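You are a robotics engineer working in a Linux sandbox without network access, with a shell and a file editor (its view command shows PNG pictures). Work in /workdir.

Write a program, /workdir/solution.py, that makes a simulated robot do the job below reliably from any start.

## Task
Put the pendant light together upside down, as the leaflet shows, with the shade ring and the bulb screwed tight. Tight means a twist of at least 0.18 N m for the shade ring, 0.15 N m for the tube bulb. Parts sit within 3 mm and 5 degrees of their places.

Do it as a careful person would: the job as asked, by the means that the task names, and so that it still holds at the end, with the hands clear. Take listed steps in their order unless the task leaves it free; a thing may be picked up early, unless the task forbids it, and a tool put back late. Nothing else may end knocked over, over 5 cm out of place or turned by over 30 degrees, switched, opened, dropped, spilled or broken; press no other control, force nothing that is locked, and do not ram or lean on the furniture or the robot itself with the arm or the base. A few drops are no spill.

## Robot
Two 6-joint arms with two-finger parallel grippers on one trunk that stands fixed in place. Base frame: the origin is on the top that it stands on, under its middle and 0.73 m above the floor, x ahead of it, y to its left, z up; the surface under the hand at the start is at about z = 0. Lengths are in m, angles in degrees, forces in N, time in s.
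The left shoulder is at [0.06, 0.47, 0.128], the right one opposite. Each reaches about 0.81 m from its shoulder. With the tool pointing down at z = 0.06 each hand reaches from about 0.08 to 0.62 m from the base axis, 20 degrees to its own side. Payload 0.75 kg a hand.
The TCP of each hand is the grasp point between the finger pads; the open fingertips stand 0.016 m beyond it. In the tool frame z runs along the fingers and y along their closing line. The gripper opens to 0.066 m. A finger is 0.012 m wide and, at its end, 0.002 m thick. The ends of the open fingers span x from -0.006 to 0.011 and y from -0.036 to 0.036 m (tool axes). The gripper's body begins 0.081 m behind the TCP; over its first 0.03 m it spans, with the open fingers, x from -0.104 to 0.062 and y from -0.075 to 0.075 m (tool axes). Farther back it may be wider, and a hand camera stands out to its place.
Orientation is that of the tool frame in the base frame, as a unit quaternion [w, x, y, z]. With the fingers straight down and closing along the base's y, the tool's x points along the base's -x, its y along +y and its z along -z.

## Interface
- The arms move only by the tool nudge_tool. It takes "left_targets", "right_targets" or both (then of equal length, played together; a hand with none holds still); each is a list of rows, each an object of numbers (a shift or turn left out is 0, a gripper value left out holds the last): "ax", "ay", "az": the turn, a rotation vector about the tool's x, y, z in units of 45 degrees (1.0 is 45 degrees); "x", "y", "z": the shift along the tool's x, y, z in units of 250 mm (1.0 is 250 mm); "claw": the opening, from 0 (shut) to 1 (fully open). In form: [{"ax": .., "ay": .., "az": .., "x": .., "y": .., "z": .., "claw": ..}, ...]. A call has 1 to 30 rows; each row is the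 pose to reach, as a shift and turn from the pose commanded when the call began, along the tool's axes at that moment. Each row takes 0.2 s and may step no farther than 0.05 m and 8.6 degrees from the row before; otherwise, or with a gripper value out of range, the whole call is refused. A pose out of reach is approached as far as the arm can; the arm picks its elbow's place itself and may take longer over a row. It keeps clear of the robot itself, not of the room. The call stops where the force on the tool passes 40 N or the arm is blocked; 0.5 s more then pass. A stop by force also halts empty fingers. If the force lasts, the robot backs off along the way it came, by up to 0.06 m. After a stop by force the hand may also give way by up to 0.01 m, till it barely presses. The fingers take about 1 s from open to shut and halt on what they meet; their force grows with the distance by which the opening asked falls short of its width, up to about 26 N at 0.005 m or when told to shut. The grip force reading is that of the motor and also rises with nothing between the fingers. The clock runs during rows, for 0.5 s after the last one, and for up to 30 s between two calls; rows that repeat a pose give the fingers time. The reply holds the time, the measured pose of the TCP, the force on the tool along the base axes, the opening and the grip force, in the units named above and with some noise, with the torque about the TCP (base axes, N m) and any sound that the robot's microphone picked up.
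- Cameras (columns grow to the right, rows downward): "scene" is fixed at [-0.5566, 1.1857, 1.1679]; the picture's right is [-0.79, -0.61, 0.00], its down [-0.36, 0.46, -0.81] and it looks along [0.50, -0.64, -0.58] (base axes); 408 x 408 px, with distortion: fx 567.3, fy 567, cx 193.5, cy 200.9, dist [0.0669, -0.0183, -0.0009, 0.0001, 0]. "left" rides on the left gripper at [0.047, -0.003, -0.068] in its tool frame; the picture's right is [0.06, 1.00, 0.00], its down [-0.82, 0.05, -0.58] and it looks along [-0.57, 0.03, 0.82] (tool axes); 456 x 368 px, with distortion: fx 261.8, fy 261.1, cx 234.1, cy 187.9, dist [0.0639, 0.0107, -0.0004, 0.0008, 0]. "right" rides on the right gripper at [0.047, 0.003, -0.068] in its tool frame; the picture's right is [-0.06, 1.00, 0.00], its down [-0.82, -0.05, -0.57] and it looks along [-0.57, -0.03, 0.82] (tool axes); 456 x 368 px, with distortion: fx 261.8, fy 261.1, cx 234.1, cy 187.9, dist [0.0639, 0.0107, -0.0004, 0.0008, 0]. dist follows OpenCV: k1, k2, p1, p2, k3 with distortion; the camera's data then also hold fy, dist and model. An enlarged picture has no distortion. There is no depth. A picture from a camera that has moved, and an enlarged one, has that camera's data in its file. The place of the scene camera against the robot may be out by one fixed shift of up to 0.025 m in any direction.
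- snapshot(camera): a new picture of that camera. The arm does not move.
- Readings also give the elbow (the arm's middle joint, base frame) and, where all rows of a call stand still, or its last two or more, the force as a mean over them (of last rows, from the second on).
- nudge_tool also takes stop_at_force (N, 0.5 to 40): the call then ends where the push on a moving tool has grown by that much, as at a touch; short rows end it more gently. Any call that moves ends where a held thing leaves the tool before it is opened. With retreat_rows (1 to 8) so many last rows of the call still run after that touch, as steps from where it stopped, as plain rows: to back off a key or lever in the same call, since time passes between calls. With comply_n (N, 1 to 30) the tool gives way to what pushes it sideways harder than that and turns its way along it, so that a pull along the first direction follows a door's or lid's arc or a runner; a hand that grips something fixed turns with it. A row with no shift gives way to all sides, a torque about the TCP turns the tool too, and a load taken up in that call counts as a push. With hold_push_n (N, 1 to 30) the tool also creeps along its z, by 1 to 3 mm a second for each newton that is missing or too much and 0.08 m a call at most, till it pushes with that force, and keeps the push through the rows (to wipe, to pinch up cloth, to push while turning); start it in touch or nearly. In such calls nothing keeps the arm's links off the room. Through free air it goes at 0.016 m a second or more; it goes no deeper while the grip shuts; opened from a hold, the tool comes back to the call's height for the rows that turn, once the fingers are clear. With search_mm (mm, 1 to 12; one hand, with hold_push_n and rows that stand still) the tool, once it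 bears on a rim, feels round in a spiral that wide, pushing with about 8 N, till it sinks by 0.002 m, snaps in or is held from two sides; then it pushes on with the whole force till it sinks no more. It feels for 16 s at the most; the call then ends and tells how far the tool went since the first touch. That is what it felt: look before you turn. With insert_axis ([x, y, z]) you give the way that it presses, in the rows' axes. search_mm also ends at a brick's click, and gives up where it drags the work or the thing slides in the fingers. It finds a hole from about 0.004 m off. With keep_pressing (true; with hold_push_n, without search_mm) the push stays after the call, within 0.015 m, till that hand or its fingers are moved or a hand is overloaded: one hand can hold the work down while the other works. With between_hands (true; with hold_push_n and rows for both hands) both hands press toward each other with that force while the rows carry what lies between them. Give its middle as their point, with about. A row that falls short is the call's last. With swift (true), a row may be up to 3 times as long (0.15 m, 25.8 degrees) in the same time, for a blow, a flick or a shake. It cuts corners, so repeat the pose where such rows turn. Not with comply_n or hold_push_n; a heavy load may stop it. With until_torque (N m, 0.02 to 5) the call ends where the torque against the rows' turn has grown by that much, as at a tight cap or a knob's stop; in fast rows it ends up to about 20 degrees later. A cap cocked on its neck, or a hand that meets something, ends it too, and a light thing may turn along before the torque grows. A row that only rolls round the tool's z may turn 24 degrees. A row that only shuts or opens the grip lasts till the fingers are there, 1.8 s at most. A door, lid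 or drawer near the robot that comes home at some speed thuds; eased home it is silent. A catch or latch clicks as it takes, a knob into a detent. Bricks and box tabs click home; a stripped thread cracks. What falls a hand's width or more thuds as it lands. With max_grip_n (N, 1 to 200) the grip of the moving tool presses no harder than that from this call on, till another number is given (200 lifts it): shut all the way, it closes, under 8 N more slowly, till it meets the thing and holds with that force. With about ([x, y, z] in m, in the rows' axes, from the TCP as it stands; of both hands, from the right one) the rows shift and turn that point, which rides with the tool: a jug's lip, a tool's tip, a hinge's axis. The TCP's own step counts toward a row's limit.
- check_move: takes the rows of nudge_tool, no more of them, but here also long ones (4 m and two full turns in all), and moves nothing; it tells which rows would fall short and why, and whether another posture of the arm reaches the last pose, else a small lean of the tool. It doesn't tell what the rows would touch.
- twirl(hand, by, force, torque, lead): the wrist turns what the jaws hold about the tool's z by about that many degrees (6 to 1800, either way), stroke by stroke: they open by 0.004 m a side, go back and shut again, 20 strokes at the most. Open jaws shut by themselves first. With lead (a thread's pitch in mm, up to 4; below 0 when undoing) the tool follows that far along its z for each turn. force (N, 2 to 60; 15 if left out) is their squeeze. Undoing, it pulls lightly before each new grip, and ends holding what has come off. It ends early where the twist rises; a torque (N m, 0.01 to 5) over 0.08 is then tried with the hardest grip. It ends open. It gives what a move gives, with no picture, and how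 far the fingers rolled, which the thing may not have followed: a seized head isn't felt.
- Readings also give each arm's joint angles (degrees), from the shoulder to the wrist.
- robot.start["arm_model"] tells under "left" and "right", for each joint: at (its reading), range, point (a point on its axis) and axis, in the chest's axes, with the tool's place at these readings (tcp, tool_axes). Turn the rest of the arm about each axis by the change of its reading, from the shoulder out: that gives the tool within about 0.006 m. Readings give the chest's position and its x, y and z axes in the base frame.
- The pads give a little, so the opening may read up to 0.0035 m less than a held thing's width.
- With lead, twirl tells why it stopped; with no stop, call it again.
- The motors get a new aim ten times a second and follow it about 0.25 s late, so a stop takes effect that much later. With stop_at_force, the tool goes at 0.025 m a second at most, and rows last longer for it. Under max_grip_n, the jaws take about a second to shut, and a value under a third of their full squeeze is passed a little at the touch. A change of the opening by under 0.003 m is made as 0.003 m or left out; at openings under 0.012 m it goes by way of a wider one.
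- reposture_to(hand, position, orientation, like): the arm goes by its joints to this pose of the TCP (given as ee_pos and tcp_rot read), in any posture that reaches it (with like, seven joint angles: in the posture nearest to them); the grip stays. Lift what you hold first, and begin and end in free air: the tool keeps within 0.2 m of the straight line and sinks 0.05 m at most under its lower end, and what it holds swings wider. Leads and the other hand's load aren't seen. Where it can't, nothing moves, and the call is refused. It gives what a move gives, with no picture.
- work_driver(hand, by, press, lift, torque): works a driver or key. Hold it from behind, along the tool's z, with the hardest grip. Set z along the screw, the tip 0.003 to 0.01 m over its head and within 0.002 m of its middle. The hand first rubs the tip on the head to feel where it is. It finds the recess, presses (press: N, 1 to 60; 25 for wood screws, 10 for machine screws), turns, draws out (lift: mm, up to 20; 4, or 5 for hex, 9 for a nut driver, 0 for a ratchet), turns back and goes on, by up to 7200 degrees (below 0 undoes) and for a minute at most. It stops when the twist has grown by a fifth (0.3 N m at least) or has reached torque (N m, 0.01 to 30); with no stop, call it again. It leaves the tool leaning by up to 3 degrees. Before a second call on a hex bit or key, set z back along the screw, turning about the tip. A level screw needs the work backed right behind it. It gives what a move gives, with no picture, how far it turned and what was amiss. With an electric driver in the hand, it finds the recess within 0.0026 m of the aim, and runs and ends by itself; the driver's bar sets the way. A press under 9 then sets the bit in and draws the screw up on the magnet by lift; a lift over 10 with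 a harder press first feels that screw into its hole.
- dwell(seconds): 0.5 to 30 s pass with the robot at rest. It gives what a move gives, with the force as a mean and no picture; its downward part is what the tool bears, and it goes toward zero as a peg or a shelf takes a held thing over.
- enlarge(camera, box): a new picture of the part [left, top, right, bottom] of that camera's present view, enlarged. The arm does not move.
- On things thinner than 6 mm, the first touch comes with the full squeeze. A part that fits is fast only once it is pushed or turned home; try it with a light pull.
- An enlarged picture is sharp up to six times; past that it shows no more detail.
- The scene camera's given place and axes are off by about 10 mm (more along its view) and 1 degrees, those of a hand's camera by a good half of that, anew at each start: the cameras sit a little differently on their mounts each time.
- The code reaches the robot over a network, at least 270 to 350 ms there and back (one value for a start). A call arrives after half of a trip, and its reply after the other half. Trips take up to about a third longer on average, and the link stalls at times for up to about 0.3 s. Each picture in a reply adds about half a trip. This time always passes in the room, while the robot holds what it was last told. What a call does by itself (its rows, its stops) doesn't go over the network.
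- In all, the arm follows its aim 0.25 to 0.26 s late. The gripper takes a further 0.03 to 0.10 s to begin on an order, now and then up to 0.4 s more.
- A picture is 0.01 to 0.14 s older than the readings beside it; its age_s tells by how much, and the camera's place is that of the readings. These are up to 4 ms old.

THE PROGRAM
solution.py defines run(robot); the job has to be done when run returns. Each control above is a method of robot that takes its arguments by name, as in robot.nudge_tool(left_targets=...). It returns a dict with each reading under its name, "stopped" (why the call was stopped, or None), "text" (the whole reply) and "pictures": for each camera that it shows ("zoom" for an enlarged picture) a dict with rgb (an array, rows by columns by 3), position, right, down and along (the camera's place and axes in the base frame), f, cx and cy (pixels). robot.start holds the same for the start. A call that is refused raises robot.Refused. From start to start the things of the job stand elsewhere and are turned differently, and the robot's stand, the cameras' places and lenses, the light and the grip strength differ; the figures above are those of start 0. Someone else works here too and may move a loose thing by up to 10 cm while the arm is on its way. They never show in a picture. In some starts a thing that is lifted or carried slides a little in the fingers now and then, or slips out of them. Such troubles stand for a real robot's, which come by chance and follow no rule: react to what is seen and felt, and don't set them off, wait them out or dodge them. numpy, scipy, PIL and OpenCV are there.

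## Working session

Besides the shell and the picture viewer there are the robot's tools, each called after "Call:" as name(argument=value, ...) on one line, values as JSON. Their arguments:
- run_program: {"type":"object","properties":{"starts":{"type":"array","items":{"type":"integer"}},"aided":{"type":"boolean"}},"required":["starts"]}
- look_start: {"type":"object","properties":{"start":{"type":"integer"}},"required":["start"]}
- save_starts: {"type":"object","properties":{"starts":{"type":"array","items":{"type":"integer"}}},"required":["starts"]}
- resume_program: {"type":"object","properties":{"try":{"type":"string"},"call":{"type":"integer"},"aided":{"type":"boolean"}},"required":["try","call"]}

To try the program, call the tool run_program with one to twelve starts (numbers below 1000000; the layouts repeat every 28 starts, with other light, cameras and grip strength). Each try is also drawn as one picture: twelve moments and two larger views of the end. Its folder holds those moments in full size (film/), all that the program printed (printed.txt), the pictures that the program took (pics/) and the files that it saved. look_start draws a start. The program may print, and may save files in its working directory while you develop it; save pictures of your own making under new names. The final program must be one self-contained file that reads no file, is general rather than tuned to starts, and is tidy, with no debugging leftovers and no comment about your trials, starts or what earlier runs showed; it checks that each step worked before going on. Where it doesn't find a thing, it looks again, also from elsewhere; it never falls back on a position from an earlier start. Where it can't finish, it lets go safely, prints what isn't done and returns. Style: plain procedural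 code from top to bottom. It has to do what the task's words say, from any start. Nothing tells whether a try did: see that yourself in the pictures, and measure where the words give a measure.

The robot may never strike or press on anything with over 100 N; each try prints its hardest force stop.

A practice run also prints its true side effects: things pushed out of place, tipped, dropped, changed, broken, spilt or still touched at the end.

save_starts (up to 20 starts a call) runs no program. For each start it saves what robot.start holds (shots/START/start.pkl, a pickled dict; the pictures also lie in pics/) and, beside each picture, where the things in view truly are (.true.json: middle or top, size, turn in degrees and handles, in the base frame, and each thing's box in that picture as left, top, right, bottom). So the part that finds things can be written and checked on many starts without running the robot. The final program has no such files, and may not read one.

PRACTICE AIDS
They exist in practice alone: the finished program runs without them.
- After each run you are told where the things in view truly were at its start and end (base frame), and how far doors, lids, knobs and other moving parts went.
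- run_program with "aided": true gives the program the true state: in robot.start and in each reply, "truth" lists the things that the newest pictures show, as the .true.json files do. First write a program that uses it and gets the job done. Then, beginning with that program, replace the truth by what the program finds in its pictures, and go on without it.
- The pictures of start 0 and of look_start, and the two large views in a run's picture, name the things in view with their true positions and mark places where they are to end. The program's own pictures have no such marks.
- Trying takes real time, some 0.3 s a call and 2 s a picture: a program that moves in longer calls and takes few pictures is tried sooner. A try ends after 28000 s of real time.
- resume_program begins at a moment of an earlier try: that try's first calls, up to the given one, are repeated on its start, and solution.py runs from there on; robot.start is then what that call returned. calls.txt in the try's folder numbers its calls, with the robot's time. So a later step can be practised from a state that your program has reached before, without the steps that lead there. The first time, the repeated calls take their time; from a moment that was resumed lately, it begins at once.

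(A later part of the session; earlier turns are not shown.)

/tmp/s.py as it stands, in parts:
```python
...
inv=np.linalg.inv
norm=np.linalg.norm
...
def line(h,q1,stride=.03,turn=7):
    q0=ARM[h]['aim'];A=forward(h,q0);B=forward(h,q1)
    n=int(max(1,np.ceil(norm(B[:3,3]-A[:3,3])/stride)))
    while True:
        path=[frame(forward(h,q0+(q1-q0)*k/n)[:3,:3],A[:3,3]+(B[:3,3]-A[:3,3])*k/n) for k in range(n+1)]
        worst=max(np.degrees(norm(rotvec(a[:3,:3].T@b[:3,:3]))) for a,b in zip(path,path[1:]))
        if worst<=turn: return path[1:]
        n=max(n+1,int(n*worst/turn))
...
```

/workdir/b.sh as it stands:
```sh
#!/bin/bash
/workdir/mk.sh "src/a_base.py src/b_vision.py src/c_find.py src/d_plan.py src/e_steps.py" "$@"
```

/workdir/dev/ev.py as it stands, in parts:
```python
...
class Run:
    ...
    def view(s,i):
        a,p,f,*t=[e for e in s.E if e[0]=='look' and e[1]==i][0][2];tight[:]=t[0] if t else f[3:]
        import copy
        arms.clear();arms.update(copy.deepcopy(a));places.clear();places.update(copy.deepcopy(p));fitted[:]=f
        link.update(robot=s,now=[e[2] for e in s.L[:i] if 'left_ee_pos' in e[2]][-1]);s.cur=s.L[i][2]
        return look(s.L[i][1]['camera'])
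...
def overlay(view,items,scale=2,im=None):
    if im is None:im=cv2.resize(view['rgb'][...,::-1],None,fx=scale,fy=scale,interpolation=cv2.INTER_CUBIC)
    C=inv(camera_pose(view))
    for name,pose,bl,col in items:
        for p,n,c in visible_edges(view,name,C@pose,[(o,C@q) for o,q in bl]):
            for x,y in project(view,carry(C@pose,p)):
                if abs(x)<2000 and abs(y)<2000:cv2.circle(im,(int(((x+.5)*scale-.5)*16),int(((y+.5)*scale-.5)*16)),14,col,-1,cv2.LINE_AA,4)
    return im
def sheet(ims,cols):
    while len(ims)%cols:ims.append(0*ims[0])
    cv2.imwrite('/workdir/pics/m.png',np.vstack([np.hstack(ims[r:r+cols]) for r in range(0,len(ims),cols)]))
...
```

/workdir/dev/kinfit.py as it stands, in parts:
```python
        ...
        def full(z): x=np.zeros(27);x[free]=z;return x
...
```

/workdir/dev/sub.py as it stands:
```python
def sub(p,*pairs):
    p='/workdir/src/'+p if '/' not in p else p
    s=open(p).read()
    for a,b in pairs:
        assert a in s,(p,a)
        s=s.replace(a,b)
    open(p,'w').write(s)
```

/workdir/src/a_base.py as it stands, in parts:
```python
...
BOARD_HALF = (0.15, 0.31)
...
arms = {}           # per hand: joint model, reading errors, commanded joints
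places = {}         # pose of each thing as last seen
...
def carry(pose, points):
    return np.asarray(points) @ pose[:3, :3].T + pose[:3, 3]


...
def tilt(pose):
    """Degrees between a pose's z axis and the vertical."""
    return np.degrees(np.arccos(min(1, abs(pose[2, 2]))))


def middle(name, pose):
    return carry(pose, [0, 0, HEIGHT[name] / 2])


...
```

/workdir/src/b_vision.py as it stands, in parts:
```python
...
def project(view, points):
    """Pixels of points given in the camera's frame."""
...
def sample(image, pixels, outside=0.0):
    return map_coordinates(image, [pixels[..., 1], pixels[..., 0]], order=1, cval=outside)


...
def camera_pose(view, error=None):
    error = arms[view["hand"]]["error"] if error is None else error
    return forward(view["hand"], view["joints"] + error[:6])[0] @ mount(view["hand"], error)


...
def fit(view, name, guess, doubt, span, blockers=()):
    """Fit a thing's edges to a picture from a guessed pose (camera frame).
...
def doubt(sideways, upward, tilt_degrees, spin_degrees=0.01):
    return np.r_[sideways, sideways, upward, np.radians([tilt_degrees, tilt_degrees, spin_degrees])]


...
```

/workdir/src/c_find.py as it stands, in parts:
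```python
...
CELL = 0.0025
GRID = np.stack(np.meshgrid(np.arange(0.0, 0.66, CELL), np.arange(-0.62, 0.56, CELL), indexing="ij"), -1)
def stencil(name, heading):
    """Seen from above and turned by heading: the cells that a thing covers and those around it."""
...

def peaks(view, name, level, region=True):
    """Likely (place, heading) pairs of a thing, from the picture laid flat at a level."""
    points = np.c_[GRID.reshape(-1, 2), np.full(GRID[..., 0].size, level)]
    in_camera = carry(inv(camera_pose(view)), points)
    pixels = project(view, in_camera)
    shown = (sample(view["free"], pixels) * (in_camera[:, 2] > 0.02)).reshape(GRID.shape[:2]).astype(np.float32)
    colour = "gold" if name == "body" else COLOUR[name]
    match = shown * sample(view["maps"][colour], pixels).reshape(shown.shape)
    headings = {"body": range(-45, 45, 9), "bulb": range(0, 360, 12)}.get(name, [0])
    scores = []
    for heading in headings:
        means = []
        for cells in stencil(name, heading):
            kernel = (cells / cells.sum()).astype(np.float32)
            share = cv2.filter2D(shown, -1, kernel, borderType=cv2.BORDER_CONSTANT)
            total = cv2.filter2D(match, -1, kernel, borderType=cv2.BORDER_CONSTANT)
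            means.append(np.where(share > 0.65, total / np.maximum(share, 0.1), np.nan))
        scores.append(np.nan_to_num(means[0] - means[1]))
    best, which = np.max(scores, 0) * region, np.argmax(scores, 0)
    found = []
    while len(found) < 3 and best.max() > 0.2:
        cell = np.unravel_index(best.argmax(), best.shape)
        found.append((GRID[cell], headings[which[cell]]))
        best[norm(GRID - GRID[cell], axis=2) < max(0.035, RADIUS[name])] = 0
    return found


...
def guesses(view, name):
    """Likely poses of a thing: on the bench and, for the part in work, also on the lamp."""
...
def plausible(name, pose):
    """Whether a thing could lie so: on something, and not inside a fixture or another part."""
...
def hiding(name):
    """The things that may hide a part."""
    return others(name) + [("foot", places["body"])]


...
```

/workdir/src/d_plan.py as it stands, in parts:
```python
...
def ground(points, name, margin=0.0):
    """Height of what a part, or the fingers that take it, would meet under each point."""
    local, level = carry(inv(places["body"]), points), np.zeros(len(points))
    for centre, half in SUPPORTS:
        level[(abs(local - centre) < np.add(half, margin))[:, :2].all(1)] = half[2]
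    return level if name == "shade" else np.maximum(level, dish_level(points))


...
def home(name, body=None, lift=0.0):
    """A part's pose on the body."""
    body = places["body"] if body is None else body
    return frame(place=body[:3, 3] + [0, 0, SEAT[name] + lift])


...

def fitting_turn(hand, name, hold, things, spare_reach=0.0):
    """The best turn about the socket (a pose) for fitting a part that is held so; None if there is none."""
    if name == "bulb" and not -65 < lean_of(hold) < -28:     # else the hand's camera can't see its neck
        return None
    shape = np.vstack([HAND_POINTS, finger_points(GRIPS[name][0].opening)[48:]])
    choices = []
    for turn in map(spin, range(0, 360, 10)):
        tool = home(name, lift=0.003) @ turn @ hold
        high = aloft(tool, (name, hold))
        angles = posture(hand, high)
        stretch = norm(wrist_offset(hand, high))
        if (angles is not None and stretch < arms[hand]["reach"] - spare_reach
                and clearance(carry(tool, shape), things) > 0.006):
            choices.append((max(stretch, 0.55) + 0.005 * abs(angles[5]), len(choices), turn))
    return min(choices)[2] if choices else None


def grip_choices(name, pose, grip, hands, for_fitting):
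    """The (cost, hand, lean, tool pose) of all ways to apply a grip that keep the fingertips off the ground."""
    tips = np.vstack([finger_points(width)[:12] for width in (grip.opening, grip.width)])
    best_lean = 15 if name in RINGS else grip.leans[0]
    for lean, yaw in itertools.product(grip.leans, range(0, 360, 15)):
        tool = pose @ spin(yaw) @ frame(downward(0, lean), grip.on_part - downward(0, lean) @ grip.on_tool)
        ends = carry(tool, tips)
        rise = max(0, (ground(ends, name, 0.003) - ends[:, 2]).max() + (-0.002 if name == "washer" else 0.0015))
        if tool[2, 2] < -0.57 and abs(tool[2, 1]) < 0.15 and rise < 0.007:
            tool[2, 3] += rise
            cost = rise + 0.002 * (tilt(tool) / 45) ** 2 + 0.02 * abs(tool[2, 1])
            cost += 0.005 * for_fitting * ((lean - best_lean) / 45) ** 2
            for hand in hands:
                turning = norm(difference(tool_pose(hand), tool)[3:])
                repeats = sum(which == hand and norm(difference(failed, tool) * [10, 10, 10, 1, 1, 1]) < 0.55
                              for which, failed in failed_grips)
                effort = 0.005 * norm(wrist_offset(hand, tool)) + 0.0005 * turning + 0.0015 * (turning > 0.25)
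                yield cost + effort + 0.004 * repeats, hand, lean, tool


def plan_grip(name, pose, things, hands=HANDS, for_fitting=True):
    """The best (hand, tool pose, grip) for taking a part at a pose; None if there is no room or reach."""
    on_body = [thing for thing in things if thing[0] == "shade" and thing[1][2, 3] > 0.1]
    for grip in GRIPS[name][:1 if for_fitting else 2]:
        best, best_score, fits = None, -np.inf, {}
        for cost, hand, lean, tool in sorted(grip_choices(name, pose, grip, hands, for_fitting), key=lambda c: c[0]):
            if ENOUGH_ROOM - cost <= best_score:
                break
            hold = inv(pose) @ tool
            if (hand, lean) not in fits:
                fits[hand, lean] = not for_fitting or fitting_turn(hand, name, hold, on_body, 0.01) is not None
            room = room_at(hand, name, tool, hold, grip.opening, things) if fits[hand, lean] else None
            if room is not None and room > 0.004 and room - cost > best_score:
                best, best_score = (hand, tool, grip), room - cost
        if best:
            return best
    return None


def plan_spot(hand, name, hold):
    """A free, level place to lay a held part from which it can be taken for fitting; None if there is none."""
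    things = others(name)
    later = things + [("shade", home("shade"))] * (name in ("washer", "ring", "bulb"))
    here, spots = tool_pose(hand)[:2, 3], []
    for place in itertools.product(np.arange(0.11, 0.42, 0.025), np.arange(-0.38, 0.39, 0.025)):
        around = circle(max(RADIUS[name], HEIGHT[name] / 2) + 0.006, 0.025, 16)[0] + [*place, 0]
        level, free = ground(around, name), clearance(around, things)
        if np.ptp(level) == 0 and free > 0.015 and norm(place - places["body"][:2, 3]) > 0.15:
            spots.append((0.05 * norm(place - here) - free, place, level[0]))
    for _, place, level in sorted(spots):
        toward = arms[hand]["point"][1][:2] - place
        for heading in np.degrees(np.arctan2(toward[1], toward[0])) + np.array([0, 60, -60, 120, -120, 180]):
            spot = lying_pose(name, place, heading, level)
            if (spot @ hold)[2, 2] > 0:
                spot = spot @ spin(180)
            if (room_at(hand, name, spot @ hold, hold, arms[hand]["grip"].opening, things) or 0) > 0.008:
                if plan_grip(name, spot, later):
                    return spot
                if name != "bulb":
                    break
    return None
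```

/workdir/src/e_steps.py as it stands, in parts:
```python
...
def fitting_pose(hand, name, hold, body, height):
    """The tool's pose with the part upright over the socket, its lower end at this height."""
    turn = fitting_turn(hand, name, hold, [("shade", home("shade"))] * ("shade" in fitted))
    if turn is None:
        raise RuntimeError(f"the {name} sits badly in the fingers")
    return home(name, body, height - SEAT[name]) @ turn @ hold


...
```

```bash
cd /workdir && cat dev/mv.py; grep "move rms" runs/029*/trace.txt | cut -c10-; grep -c MOVE runs/029*/trace.txt | tr '\n' ' '; echo; TH=1.5 python3 dev/mv.py body 029_start22 029_start26 029_start27 028_start14 028_start13 | cut -c1-200;  TH=1.5 python3 dev/mv.py board 029_start22 029_start26 029_start27 028_start14 028_start13 | cut -c1-200
```

```text
# when did things move (truth), and what was the call
import pickle,sys,numpy as np
np.set_printoptions(precision=0,suppress=True,linewidth=220)
import os;TH=os.environ.get("TH",4);UP=int(os.environ.get("UP",9999))
for run in sys.argv[2:]:
    L=pickle.load(open('/workdir/runs/%s/log.pkl'%run,'rb'));last={}
    for i,(n,k,r) in enumerate(L[:UP]):
        for t in r.get('truth',[]):
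            c=np.array(t['centre'])*1000
            if sys.argv[1] in t['name'] and (t['name'] not in last or np.linalg.norm(c-last[t['name']])>float(TH)):
                now=[e[2] for e in L[:i+1] if 'left_ee_pos' in e[2]][-1]
                print(run,i,round(now['t']),n,t['name'],c,'t',t['tilt'],'L',np.array(now['left_ee_pos'])*1000,'R',np.array(now['right_ee_pos'])*1000)
                last[t['name']]=c
start0/trace.txt:506  832 move rms [1.  0.8 1.5]
start13/trace.txt:375  681 move rms [1.  0.8 1.2]
start19/trace.txt:394  666 move rms [1.1 1.1 1.4]
start20/trace.txt:898 1973 move rms [1.5 1.4 1.5]
start21/trace.txt:415  738 move rms [1.2 1.  1.4]
start22/trace.txt:417  693 move rms [1.3 0.9 1.4]
start23/trace.txt:356  650 move rms [1.3 1.1 1.7]
start24/trace.txt:475  797 move rms [1.1 0.8 1.4]
start25/trace.txt:387  684 move rms [0.9 0.7 1.4]
start26/trace.txt:410  742 move rms [1.3 1.1 2.4]
start27/trace.txt:551 1088 move rms [1.1 0.9 2. ]
start9/trace.txt:353  604 move rms [1.2 1.  1.6]
runs/029_start0/trace.txt:1 runs/029_start13/trace.txt:0 runs/029_start19/trace.txt:0 runs/029_start20/trace.txt:2 runs/029_start21/trace.txt:0 runs/029_start22/trace.txt:0 runs/029_start23/trace.txt:0 runs/029_start24/trace.txt:2 runs/029_start25/trace.txt:0 runs/029_start26/trace.txt:3 runs/029_start27/trace.txt:2 runs/029_start9/trace.txt:1 
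029_start22 0 0 start pendant body [265. -10.  77.] t 0 L [300. 469. 324.] R [ 312. -278.  332.]
029_start22 168 289 nudge_tool pendant body [261. -12.  77.] t 0 L [274. 434. 304.] R [ 323. -153.   55.]
029_start26 0 0 start pendant body [315.  40.  77.] t 0 L [337. 104. 238.] R [ 321. -147.  280.]
029_start26 172 296 nudge_tool pendant body [310.  38.  77.] t 0 L [274. 433. 306.] R [ 367. -113.   31.]
029_start26 378 684 nudge_tool pendant body [311.  37.  78.] t 0 L [305.  33. 192.] R [ 270. -444.  301.]
029_start26 388 704 nudge_tool pendant body [310.  38.  77.] t 0 L [304.  32. 190.] R [ 270. -444.  301.]
029_start27 0 0 start pendant body [315.  40.  77.] t 0 L [345.  76. 238.] R [ 308. -172.  239.]
029_start27 153 252 nudge_tool pendant body [309.  37.  77.] t 0 L [262. 444. 301.] R [ 365. -111.   29.]
029_start27 154 254 nudge_tool pendant body [305.  35.  77.] t 0 L [262. 444. 301.] R [ 373. -112.   99.]
028_start14 0 0 start pendant body [265. -10.  77.] t 0 L [288.  13. 238.] R [ 306. -286.  333.]
028_start14 180 306 nudge_tool pendant body [262. -12.  77.] t 0 L [258. 434. 300.] R [ 322. -163.   49.]
028_start14 337 573 nudge_tool pendant body [263. -13.  78.] t 1 L [258. 434. 301.] R [259. -12. 153.]
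028_start14 392 662 nudge_tool pendant body [262. -12.  77.] t 0 L [258. 434. 301.] R [269. -17. 188.]
028_start14 414 704 nudge_tool pendant body [261. -11.  78.] t 1 L [258. 434. 301.] R [268. -17. 190.]
028_start14 424 725 nudge_tool pendant body [262. -12.  77.] t 0 L [258. 434. 301.] R [267. -17. 189.]
028_start13 0 0 start pendant body [315.  40.  77.] t 0 L [342.  86. 238.] R [ 276. -222.  328.]
028_start13 366 640 nudge_tool pendant body [310.  39.  77.] t 0 L [267. 439. 300.] R [ 374. -108.   48.]
028_start13 462 816 nudge_tool pendant body [311.  38.  78.] t 0 L [308.  38. 154.] R [ 265. -446.  301.]
028_start13 561 996 nudge_tool pendant body [310.  39.  77.] t 0 L [309.  38. 192.] R [ 268. -446.  303.]
029_start22 0 0 start light kit board [265. -10.  17.] t 0 L [300. 469. 324.] R [ 312. -278.  332.]
029_start22 168 289 nudge_tool light kit board [261. -12.  17.] t 0 L [274. 434. 304.] R [ 323. -153.   55.]
029_start26 0 0 start light kit board [315.  40.  17.] t 0 L [337. 104. 238.] R [ 321. -147.  280.]
029_start26 43 90 nudge_tool plumbing kit board [ 165.   40. -394.] t 0 L [274. 432. 299.] R [173. -66.  35.]
029_start26 172 296 nudge_tool light kit board [310.  38.  17.] t 0 L [274. 433. 306.] R [ 367. -113.   31.]
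029_start27 0 0 start light kit board [315.  40.  17.] t 0 L [345.  76. 238.] R [ 308. -172.  239.]
029_start27 45 88 nudge_tool plumbing kit board [ 165.   40. -394.] t 0 L [187.  -5.  45.] R [ 272. -454.  298.]
029_start27 153 252 nudge_tool light kit board [309.  37.  17.] t 0 L [262. 444. 301.] R [ 365. -111.   29.]
029_start27 154 254 nudge_tool light kit board [305.  35.  17.] t 0 L [262. 444. 301.] R [ 373. -112.   99.]
028_start14 0 0 start light kit board [265. -10.  17.] t 0 L [288.  13. 238.] R [ 306. -286.  333.]
028_start14 180 306 nudge_tool light kit board [262. -11.  17.] t 0 L [258. 434. 300.] R [ 322. -163.   49.]
028_start13 0 0 start light kit board [315.  40.  17.] t 0 L [342.  86. 238.] R [ 276. -222.  328.]
028_start13 366 640 nudge_tool light kit board [311.  38.  17.] t 0 L [267. 439. 300.] R [ 374. -108.   48.]
```

```bash
cd /workdir && grep -v "claw\|hold\|down\|lowered" runs/029_start27/trace.txt | head -50 | cut -c1-170; echo; grep "bulb" runs/029_start20/trace.txt | head -14 | cut -c1-170
```

```text
 35   58 found body [ 0.  0. 71.] t0 true [ 0  0 77] t0
 35   58 found shade [-58.6 211.2  33.5] t0 true [-61 210  34] t0
 35   58 found bulb [ -80.9 -123.5   36.1] t88 true [ -80 -126   34] t90
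 35   58 found washer [  57.3 -140.3   24.4] t0 true [  60 -140   22] t0
 35   58 found collar [-133.9  -46.3   20.9] t0 true [-134  -49   18] t0
 35   58 found ring [ -42.6 -336.4   21.9] t0 true [ -38 -336   13] t13
 37   77 socket left s87 n68 [1.  0.1 1.4]
 37   77 PICK left collar True
 40   82   again collar s73 n81 [-132.4  -49.    17.7] t0 true [-134  -49   18] t0
 42   84   again collar s85 n90 [-132.7  -48.6   17.8] t0 true [-134  -49   18] t0
 77  127 SEAT collar s87 n63 z-0.6 true [  0   0 118] t0
 77  127 PICK right bulb False
 81  138   again bulb s100 n103 [-70.9 -99.4  33.9] t88 true [ -72 -101   34] t90
 85  145   again bulb s100 n39 [-71.7 -99.4  34.4] t87 true [ -72 -101   34] t90
 87  147   again bulb s100 n38 [-71.3 -99.5  33.5] t86 true [ -72 -101   34] t90
103  173 laid [ -80.6 -192.4   32.9] t90 true [ -81 -194   34] t90
106  182 socket left s70 n38 [0.5 0.9 1.8]
106  182 PICK left shade True
109  187   again shade s100 n58 [-57.7 209.5  33.8] t0 true [-61 210  34] t0
111  189   again shade s100 n58 [-57.4 209.4  33.9] t0 true [-61 210  34] t0
140  224 SEAT shade s89 n70 z-1.5 true [  0   1 146] t0
144  236 socket right s81 n39 [0.4 2.3 2.4]
144  236 PICK right washer True
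147  242   again washer s88 n85 [  59.1 -139.    24.8] t0 true [  60 -140   22] t0
149  244   again washer s85 n95 [  59.  -139.2   24.3] t0 true [  60 -140   22] t0
153  252   MOVE right [ -8.3  -6.2 -21.2] [ 372.9 -106.6   54.5]
154  254   MOVE right [2.4 2.8 8.7] [ 370.2 -116.9   94.5]
178  290 SEAT washer s97 n97 z+1.0 true [  0   1 129] t0
182  301 socket left s64 n50 [-8.2 -5.5  0.4]
186  312 socket right s81 n47 [-10.4  -2.6   2.4]
186  312 PICK right ring True
189  318   again ring s80 n88 [ -51.3 -337.1   17.3] t10 true [ -39 -335   13] t14
191  322   again ring s75 n90 [ -52.  -337.    16.9] t12 true [ -39 -335   13] t14
198  335 TROUBLE s97 n101 RuntimeError: the right hand can't reach the place ['fit_part', 'transfer', 'put_on', 'travel', 'move']
207  350 laid [ -56.5 -367.4    9.7] t0 true [ -44 -366    7] t0
212  363 socket left s65 n50 [-8.4 -4.9  0.4]
216  374 socket right s62 n39 [-9.8 -2.7  0.9]
216  374 PICK right ring True
219  382   again ring s83 n94 [ -56.1 -367.9   12.3] t0 true [ -44 -366    7] t0
221  385   again ring s82 n87 [ -56.5 -367.8   11.4] t0 true [ -44 -366    7] t0
228  398 TROUBLE s98 n92 RuntimeError: the right hand can't reach the place ['fit_part', 'transfer', 'put_on', 'travel', 'move']
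237  412 laid [ -54.3 -392.1    9.6] t0 true [ -42 -391    7] t0
242  426 socket left s64 n50 [-8.2 -5.1  0.4]
246  437 socket right s62 n39 [-10.4  -2.5   0.6]
246  437 PICK right ring True
249  444   again ring s80 n88 [ -54.5 -392.7   12. ] t0 true [ -42 -391    7] t0
251  448   again ring s80 n88 [ -54.  -392.7   11.2] t0 true [ -42 -391    7] t0
258  460 TROUBLE s98 n94 RuntimeError: the right hand can't reach the place ['fit_part', 'transfer', 'put_on', 'travel', 'move']
267  476 laid [ -54.6 -417.4    9.3] t0 true [ -42 -416    7] t0
272  488 socket left s64 n50 [-8.1 -4.7  0.8]

 77  170 TROUBLE none RuntimeError: the bulb is not in sight ['seek']
120  270 sought bulb [ 131.8 -513.8   28.7] t89 true [ -15 -354   22] t90
365  687 PICK right bulb True
368  696 TROUBLE none RuntimeError: the bulb is no longer there ['fit_part', 'transfer', 'pick_up', 'approach', 'look_again']
416  813 sought bulb [  66.8 -596.6   39. ] t80 true [ -14 -355   22] t90
423  830 PICK right bulb True
426  839 TROUBLE none RuntimeError: the bulb is no longer there ['fit_part', 'transfer', 'pick_up', 'approach', 'look_again']
474  959 sought bulb [  67.  -595.2   38.5] t77 true [ -14 -355   22] t90
481  977 PICK right bulb True
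484  985 TROUBLE none RuntimeError: the bulb is no longer there ['fit_part', 'transfer', 'pick_up', 'approach', 'look_again']
534 1102 sought bulb [ 132.5 -600.6   35.7] t82 true [ -14 -355   22] t90
541 1119 PICK right bulb True
544 1128 TROUBLE none RuntimeError: the bulb is no longer there ['fit_part', 'transfer', 'pick_up', 'approach', 'look_again']
590 1237 TROUBLE none RuntimeError: the bulb is not in sight ['seek']
```

```bash
cd /workdir && grep -h -B4 "missed the washer" runs/029_start2[24]/trace.txt | cut -c1-150; grep -h MOVE runs/029*/trace.txt; python3 dev/ev.py 3 1.2 029_start27 149 029_start22 166 029_start26 168 029_start20 10 12 14
```

```text
144  236   again washer s90 n87 [  60.4 -140.1   28.2] t0 true [  60 -140   22] t0
146  239   again washer s89 n99 [  60.1 -140.4   27.4] t0 true [  60 -140   22] t0
149  246   claw right 0 w 0.0589 tcp [  64.3 -143.9   31.9] true [  60 -140   22] t0
150  247   claw right 0.066 w 0.066 tcp [  62.3 -145.5   29.8] true [  60 -140   22] t0
150  247 TROUBLE s89 n99 RuntimeError: the fingers missed the washer ['fit_part', 'transfer', 'pick_up']
--
180  292   again washer s89 n95 [  59.2 -142.4   23.6] t0 true [  60 -140   22] t0
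182  294   again washer s90 n99 [  59.  -142.2   23.4] t0 true [  60 -140   22] t0
185  300   claw right 0 w 0.0589 tcp [  62.6 -147.5   30.1] true [  60 -140   22] t0
186  301   claw right 0.066 w 0.0659 tcp [  62.5 -147.7   29.9] true [  60 -140   22] t0
186  301 TROUBLE s90 n99 RuntimeError: the fingers missed the washer ['fit_part', 'transfer', 'pick_up']
422  683   MOVE right [ 1.1 -1.   6. ] [228.5 -76.2 204.7]
708 1514   MOVE left [ 5.   3.  -2.3] [381.   95.6 260. ]
795 1716   MOVE right [ 2.3 -6.5 -0.2] [ 404. -212.  260.]
 32   54   MOVE left [-1.1  1.3  5.8] [195.5  69.4 240. ]
386  645   MOVE right [ 0.5 -0.8  6.1] [265.6 -14.6 236.8]
172  296   MOVE right [ -6.8  -3.8 -19.5] [ 371.3 -103.2   55.5]
173  298   MOVE right [1.9 3.2 8.7] [ 368.5 -113.5   95.5]
392  714   MOVE left [ 0.5 -0.5  6.1] [306.1  41.8 192.6]
153  252   MOVE right [ -8.3  -6.2 -21.2] [ 372.9 -106.6   54.5]
154  254   MOVE right [2.4 2.8 8.7] [ 370.2 -116.9   94.5]
139  229   MOVE right [-3.  -1.8  5.7] [316.6 -12.5 203.5]
```

View /workdir/pics/m.png

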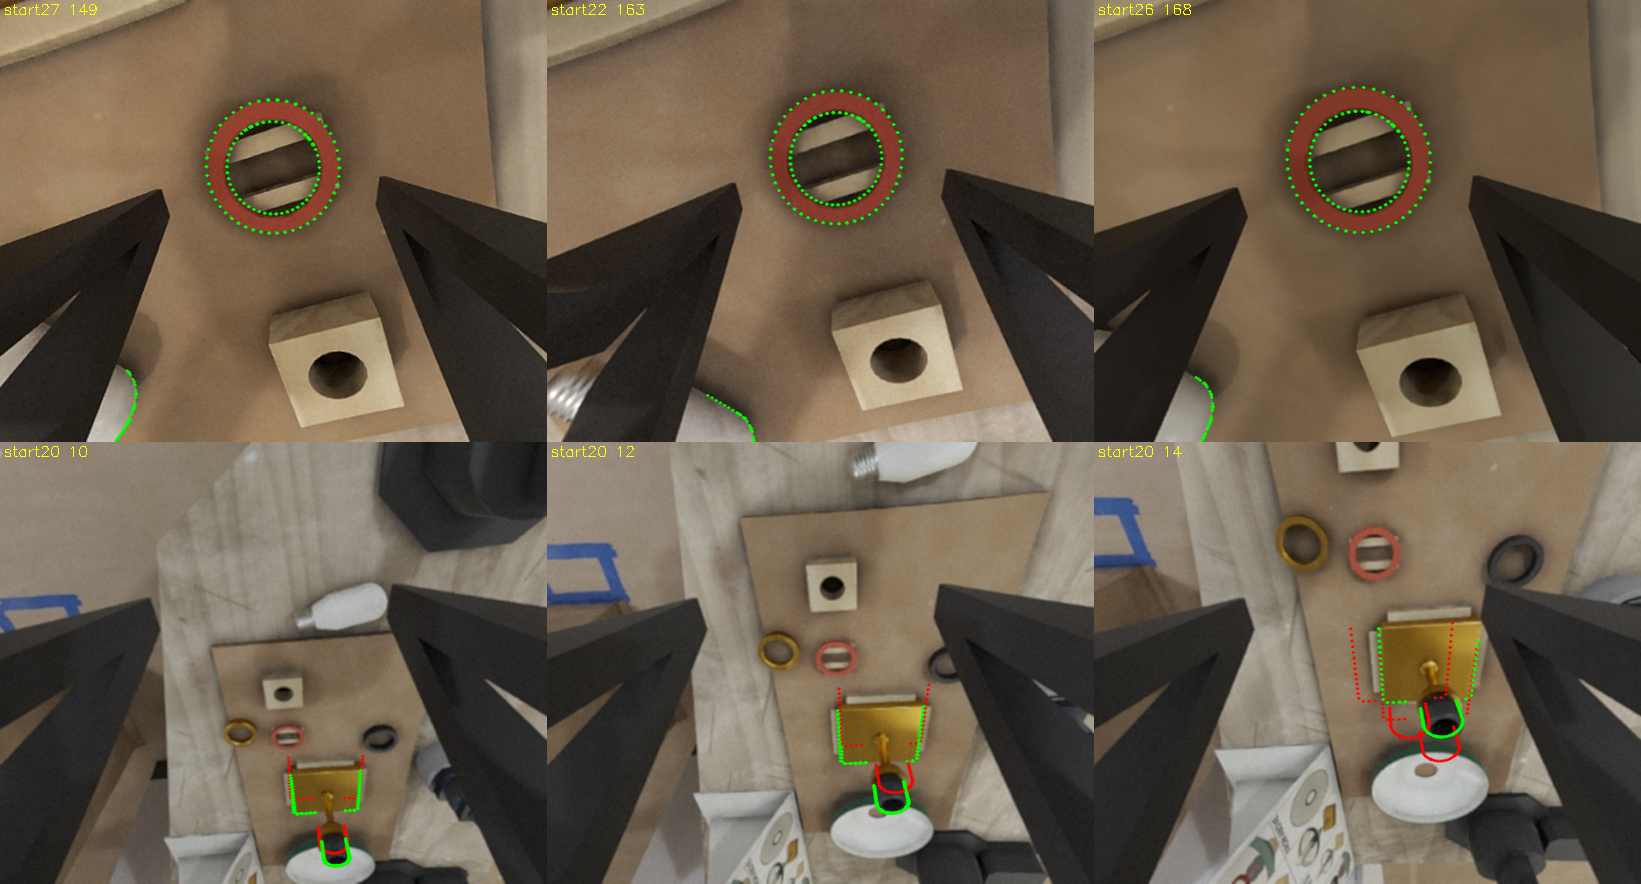

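```bash
cd /workdir && cat > /tmp/a.py <<'E'
exec(open('dev/ev.py').read().split("if __name__")[0])
R=Run('029_start20');ims=[]
for i in [10]+[k for k in R.looks if 36<k<60]:
    v=R.view(i)
    if i==10:R.view(39);v=dict(v)
    out=[]
    for g in guesses(v,'bulb'):
        c=(middle('bulb',g)-places['body'][:3,3])*1000
        if norm(c[:2]-[-15,-354])<50:
            C=camera_pose(v);r=fit(v,'bulb',inv(C)@g,doubt(.008,.008,10),.007,[(o,inv(C)@p) for o,p in hiding('bulb')])
            w=C@r['pose'];out.append((c,r['share'],r['count'],(middle('bulb',w)-places['body'][:3,3])*1000,plausible('bulb',w)))
            ims.append(overlay(v,[('bulb',g,[],(0,0,255)),('bulb',w,[],(0,255,0))],1.2))
    print(i,out)
    if i in(10,39):ims.append(cv2.resize(np.dstack([np.clip((v['maps']['white']-3)*200,0,255).astype(np.uint8)]*3),None,fx=1.2,fy=1.2))
sheet(ims[:6],3)
E
python3 /tmp/a.py
```

```text
Traceback (most recent call last):
  File "/tmp/a.py", line 5, in <module>
    if i==10:R.view(39);v=dict(v)
             ~~~~~~^^^^
  File "<string>", line 11, in view
IndexError: list index out of range
```

View /workdir/pics/m.png

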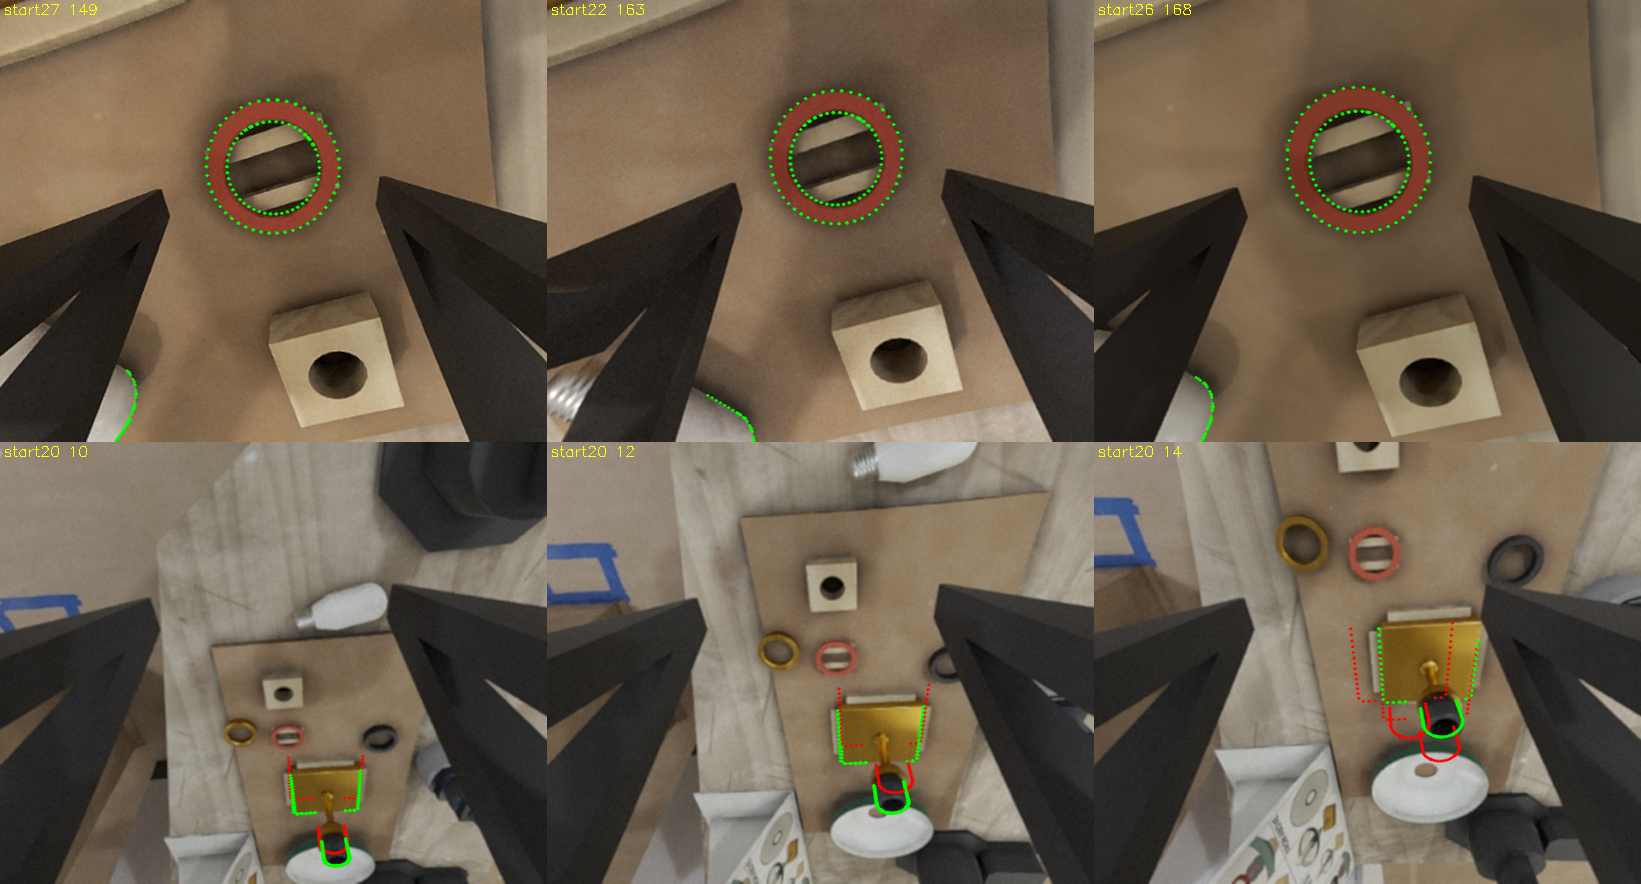

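```bash
cd /workdir && sed -i 's/R.view(39)/R.view([k for k in R.looks if k>36][0])/; s/if i in(10,39):/if i in(10,[k for k in R.looks if k>36][0]):/' /tmp/a.py && python3 /tmp/a.py
```

```text
10 []
38 []
40 []
42 []
44 []
46 []
48 []
50 []
53 []
56 []
59 []
```

View /workdir/pics/m.png

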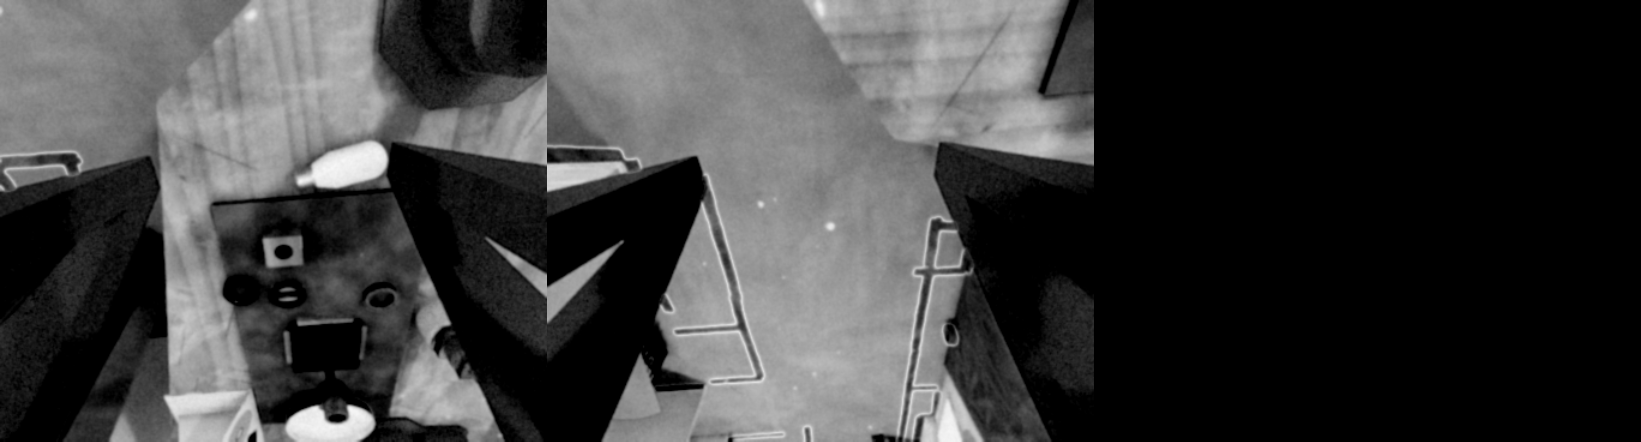

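```bash
cd /workdir && cat > /tmp/a.py <<'E'
src=open('dev/ev.py').read().split("if __name__")[0];exec(src)
exec(open('src/c_find.py').read().replace('len(found) < 3','len(found) < 10').replace("headings[which[cell]]))","headings[which[cell]]));print((GRID[cell]*1000).astype(int),'%.2f'%best[cell],end='; ')"))
import copy
ims=[]
for run in('029_start20','029_start27','029_start19','029_start22'):
    R=Run(run);R.view([k for k in R.looks if k>36][0]);A=copy.deepcopy(arms);im=np.zeros(GRID.shape[:2]+(3,),np.uint8);best=np.full(GRID.shape[:2],9.)
    for i in R.looks:
        if i>(130 if run=='029_start20' else 36):break
        v=R.view(i);arms.update(copy.deepcopy(A))
        if i==10 and run=='029_start20':peaks(v,'bulb',.03);print()
        if v['opening']<.06:continue
        P=carry(inv(camera_pose(v)),np.c_[GRID.reshape(-1,2),np.zeros(GRID[...,0].size)]);px=project(v,P);ok=((sample(v['free'],px)>.9)&(P[:,2]>.02)).reshape(best.shape);d=norm(P,axis=1).reshape(best.shape)
        c=np.stack([sample(v['rgb'][...,k].astype(float),px) for k in(2,1,0)],-1).reshape(im.shape);m=ok&(d<best);im[m]=c[m];best[m]=d[m]
    im=cv2.resize(im[::-1,::-1],None,fx=1.7,fy=1.7)
    for x in np.arange(0,.66,.1):cv2.line(im,(0,int((.66-x)/CELL*1.7)),(20,int((.66-x)/CELL*1.7)),(0,255,255));cv2.putText(im,'%.1f'%x,(22,int((.66-x)/CELL*1.7)),0,.4,(0,255,255))
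    for y in np.arange(-.6,.56,.2):cv2.putText(im,'|%.1f'%y,(int((.56-y)/CELL*1.7),12),0,.4,(0,255,255))
    ims.append(im)
sheet(ims,2)
E
python3 /tmp/a.py
```

```text
[230 122] 0.96; [177 122] 0.94; [210 -47] 0.84; [235 157] 0.77; [ 195 -315] 0.76; [140 284] 0.75; [162 154] 0.71; [262 274] 0.71; [245 -50] 0.60; [287  29] 0.59; 
```

View /workdir/pics/m.png

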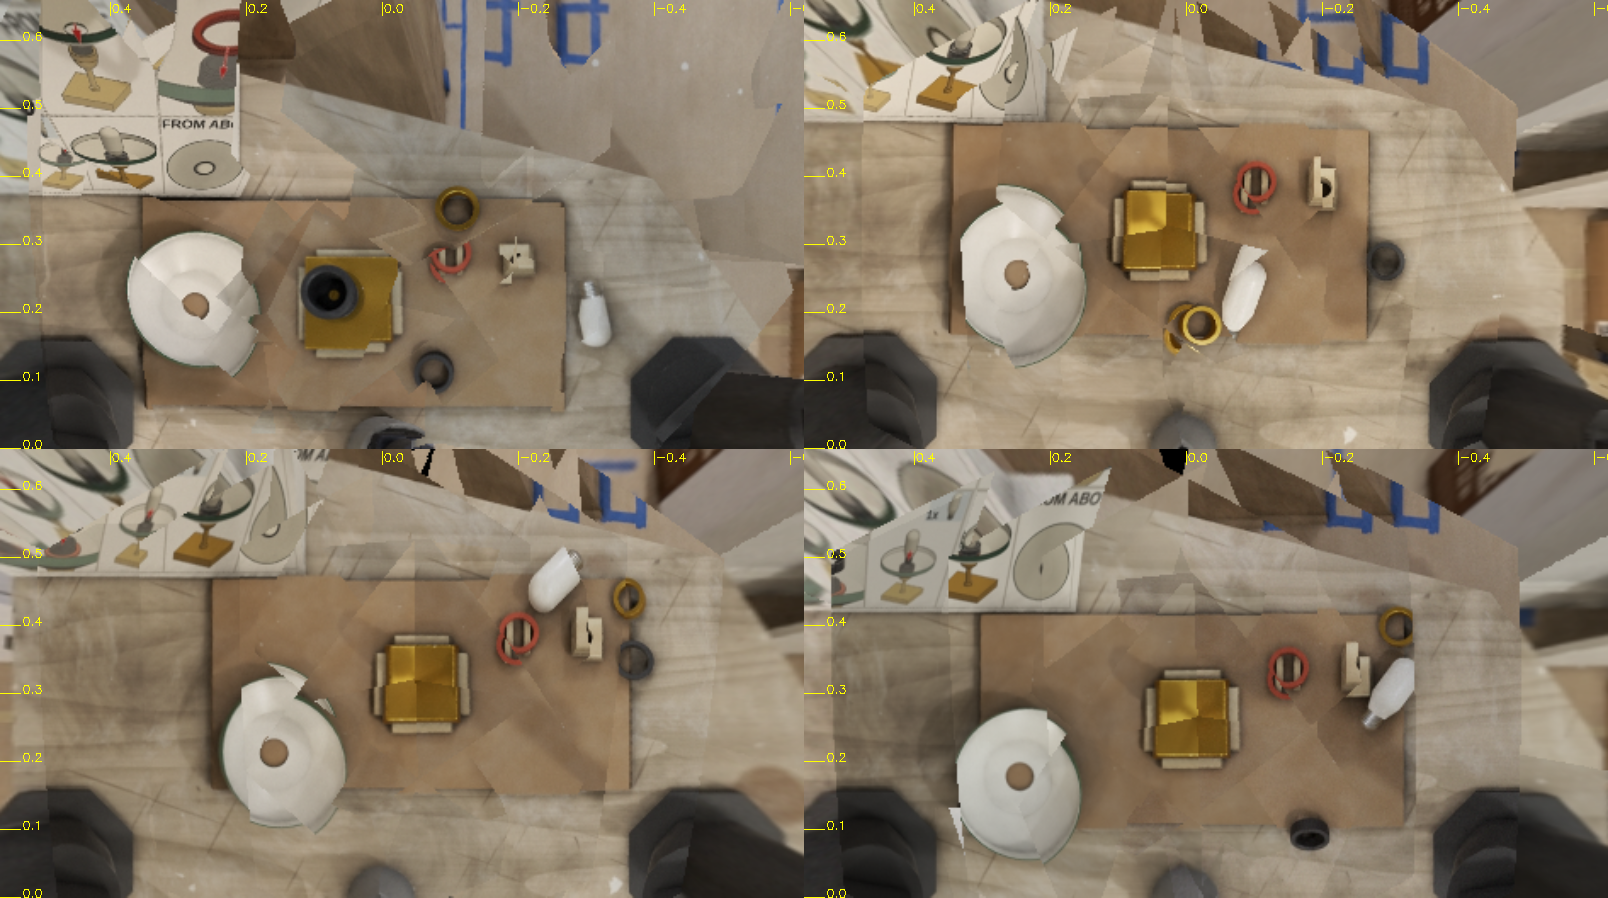

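```bash
cd /workdir && cat > /tmp/e.py <<'E'
import sys; sys.path.insert(0,'dev')
from sub import sub
sub('src/c_find.py',
('''    match = shown * sample(view["maps"][colour], pixels).reshape(shown.shape)
    headings = {"body": range(-45, 45, 9), "bulb": range(0, 360, 12)}.get(name, [0])
    scores = []
    for heading in headings:
        means = []
        for cells in stencil(name, heading):
            kernel = (cells / cells.sum()).astype(np.float32)
            share = cv2.filter2D(shown, -1, kernel, borderType=cv2.BORDER_CONSTANT)
            total = cv2.filter2D(match, -1, kernel, borderType=cv2.BORDER_CONSTANT)
            means.append(np.where(share > 0.65, total / np.maximum(share, 0.1), np.nan))
        scores.append(np.nan_to_num(means[0] - means[1]))
''','''    match = sample(view["maps"][colour], pixels).reshape(shown.shape)
    headings = {"body": range(-45, 45, 9), "bulb": range(0, 360, 12)}.get(name, [0])
    scores = []
    for heading in headings:
        inside, around = stencil(name, heading)
        if name == "bulb":      # it has to stand out from the brightest of what is around it
            backdrop = np.log(np.maximum(local_mean(np.exp(3 * match), shown, around), 1)) / 3
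        else:
            backdrop = local_mean(match, shown, around)
        scores.append(np.nan_to_num(local_mean(match, shown, inside) - backdrop))
'''),
('''def peaks(view, name, level, region=True):''','''def local_mean(values, shown, cells):
    """The mean of the shown values under a stencil at each place; nan where too few are shown."""
    kernel = (cells / cells.sum()).astype(np.float32)
    share, total = (cv2.filter2D(image, -1, kernel, borderType=cv2.BORDER_CONSTANT) for image in (shown, shown * values))
    return np.where(share > 0.65, total / np.maximum(share, 0.1), np.nan)


def peaks(view, name, level, region=True):'''),
('len(found) < 3 and best.max() > 0.2','len(found) < 4 and best.max() > 0.15'))
sub('src/d_plan.py',
('''def fitting_turn(hand, name, hold, things, spare_reach=0.0):''','''def fitting_turn(hand, name, hold, body, spare_reach=0.0):'''),
('''    choices = []
    for turn in map(spin, range(0, 360, 10)):
        tool = home(name, lift=0.003) @ turn @ hold
''','''    things, choices = [("shade", home("shade", body))] * (name not in ("collar", "shade")), []
    for turn in map(spin, range(0, 360, 10)):
        tool = home(name, body, 0.003) @ turn @ hold
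'''),
('''    on_body = [thing for thing in things if thing[0] == "shade" and thing[1][2, 3] > 0.1]
''',''),
('fitting_turn(hand, name, hold, on_body, 0.01)','fitting_turn(hand, name, hold, places["body"], 0.01)'),
('''        rise = max(0, (ground(ends, name, 0.003) - ends[:, 2]).max() + (-0.002 if name == "washer" else 0.0015))
''','''        floor = ground(ends, name, 0.004)
        rise = max(0, (floor - ends[:, 2]).max() + (-0.002 if name == "washer" else 0.0015))
'''),
('''            cost = rise + 0.002 * (tilt(tool) / 45) ** 2 + 0.02 * abs(tool[2, 1])
''','''            cost = rise + 0.002 * (tilt(tool) / 45) ** 2 + 0.02 * abs(tool[2, 1])
            cost += 2 * np.ptp(floor) * (name == "washer")      # else the fingers might take its sticks too
'''),
('''    for place in itertools.product(np.arange(0.11, 0.42, 0.025), np.arange(-0.38, 0.39, 0.025)):
''','''    far_side = places["body"][0, 3] + BOARD_HALF[0] - 0.03      # the bench ends soon beyond the board
    for place in itertools.product(np.arange(0.11, far_side, 0.025), np.arange(-0.38, 0.39, 0.025)):
'''))
sub('src/e_steps.py',
('''fitting_turn(hand, name, hold, [("shade", home("shade"))] * ("shade" in fitted))''','''fitting_turn(hand, name, hold, body)'''))
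E
python3 /tmp/e.py && ./b.sh && time python3 dev/t8.py 029_start{20,19,21,22,23,24,25,26,27,0,9,13} 026_start{1,2,3,8}
```

```text
029_start20 b [80, 80, 66] F[55, 11] | w [69, 64, 64]  | c [81, 74, 57]  | r [77, 75, 75] 
029_start19 b [79, 79, 71] F[58, 52, 42] | w [72, 69, 68]  | c [69, 66, 50]  | r [75, 71] F[20, 15]
029_start21 b [81, 72, 70]  | w [70, 67, 67]  | c [82, 80, 76]  | r [70, 65, 58] 
029_start22 b [82, 79, 79] F[45, 31] | w [70, 64, 63]  | c [71, 52, 52] F[33] | r [69, 68, 66] F[24]
029_start23 b [82, 79, 75] F[41, 33, 32] | w [71, 68, 67]  | c [76, 55, 54]  | r [74, 65, 55] 
029_start24 b [82, 76, 75] F[45, -12] | w [70, 69, 69]  | c [67, 65, 59] F[56] | r [79, 73, 70] F[32, 30]
029_start25 b [80, 78, 67] F[32, 20] | w [73, 69, 69]  | c [69, 60, 58]  | r [79, 73, 70] 
029_start26 b [82, 81, 78]  | w [68, 68, 65]  | c [70, 32] F[42] | r [76, 75, 64] 
029_start27 b [83, 81, 78]  | w [69, 68, 67]  | c [70, 67, 58] F[30, 29] | r [69, 69, 57] F[15]
029_start0 b [81, 79, 79] F[50] | w [71, 69, 67]  | c [76, 64, 62] F[36] | r [79, 65, 64] 
029_start9 b [80, 80, 37] F[25, 9] | w [69, 63, 62]  | c [67, 56, 52] F[22] | r [69, 64, 63] F[17]
029_start13 b [82, 79, 78] F[11, -3] | w [66, 64, 61]  | c [71, 71, 65] F[48] | r [73, 66, 64] F[19]
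026_start1 b [77, 73] F[42, 36, 9, 1] | w [71, 64, 63]  | c [84, 81, 71]  | r [71, 70, 63] 
026_start2 b [85, 81, 80]  | w [69, 67, 63]  | c [82, 70, 66] F[24] | r [78, 72, 72] 
026_start3 b [81, 77, 76] F[57, 57] | w [70, 70, 65]  | c [66, 64, 60] F[55, 41] | r [78, 77, 75] 
026_start8 b [81, 81, 71] F[66, 55] | w [70, 68, 66]  | c [80, 70, 69]  | r [81, 79, 78] F[24]
real	3m9.321s
user	5m37.650s
sys	0m1.835s
```

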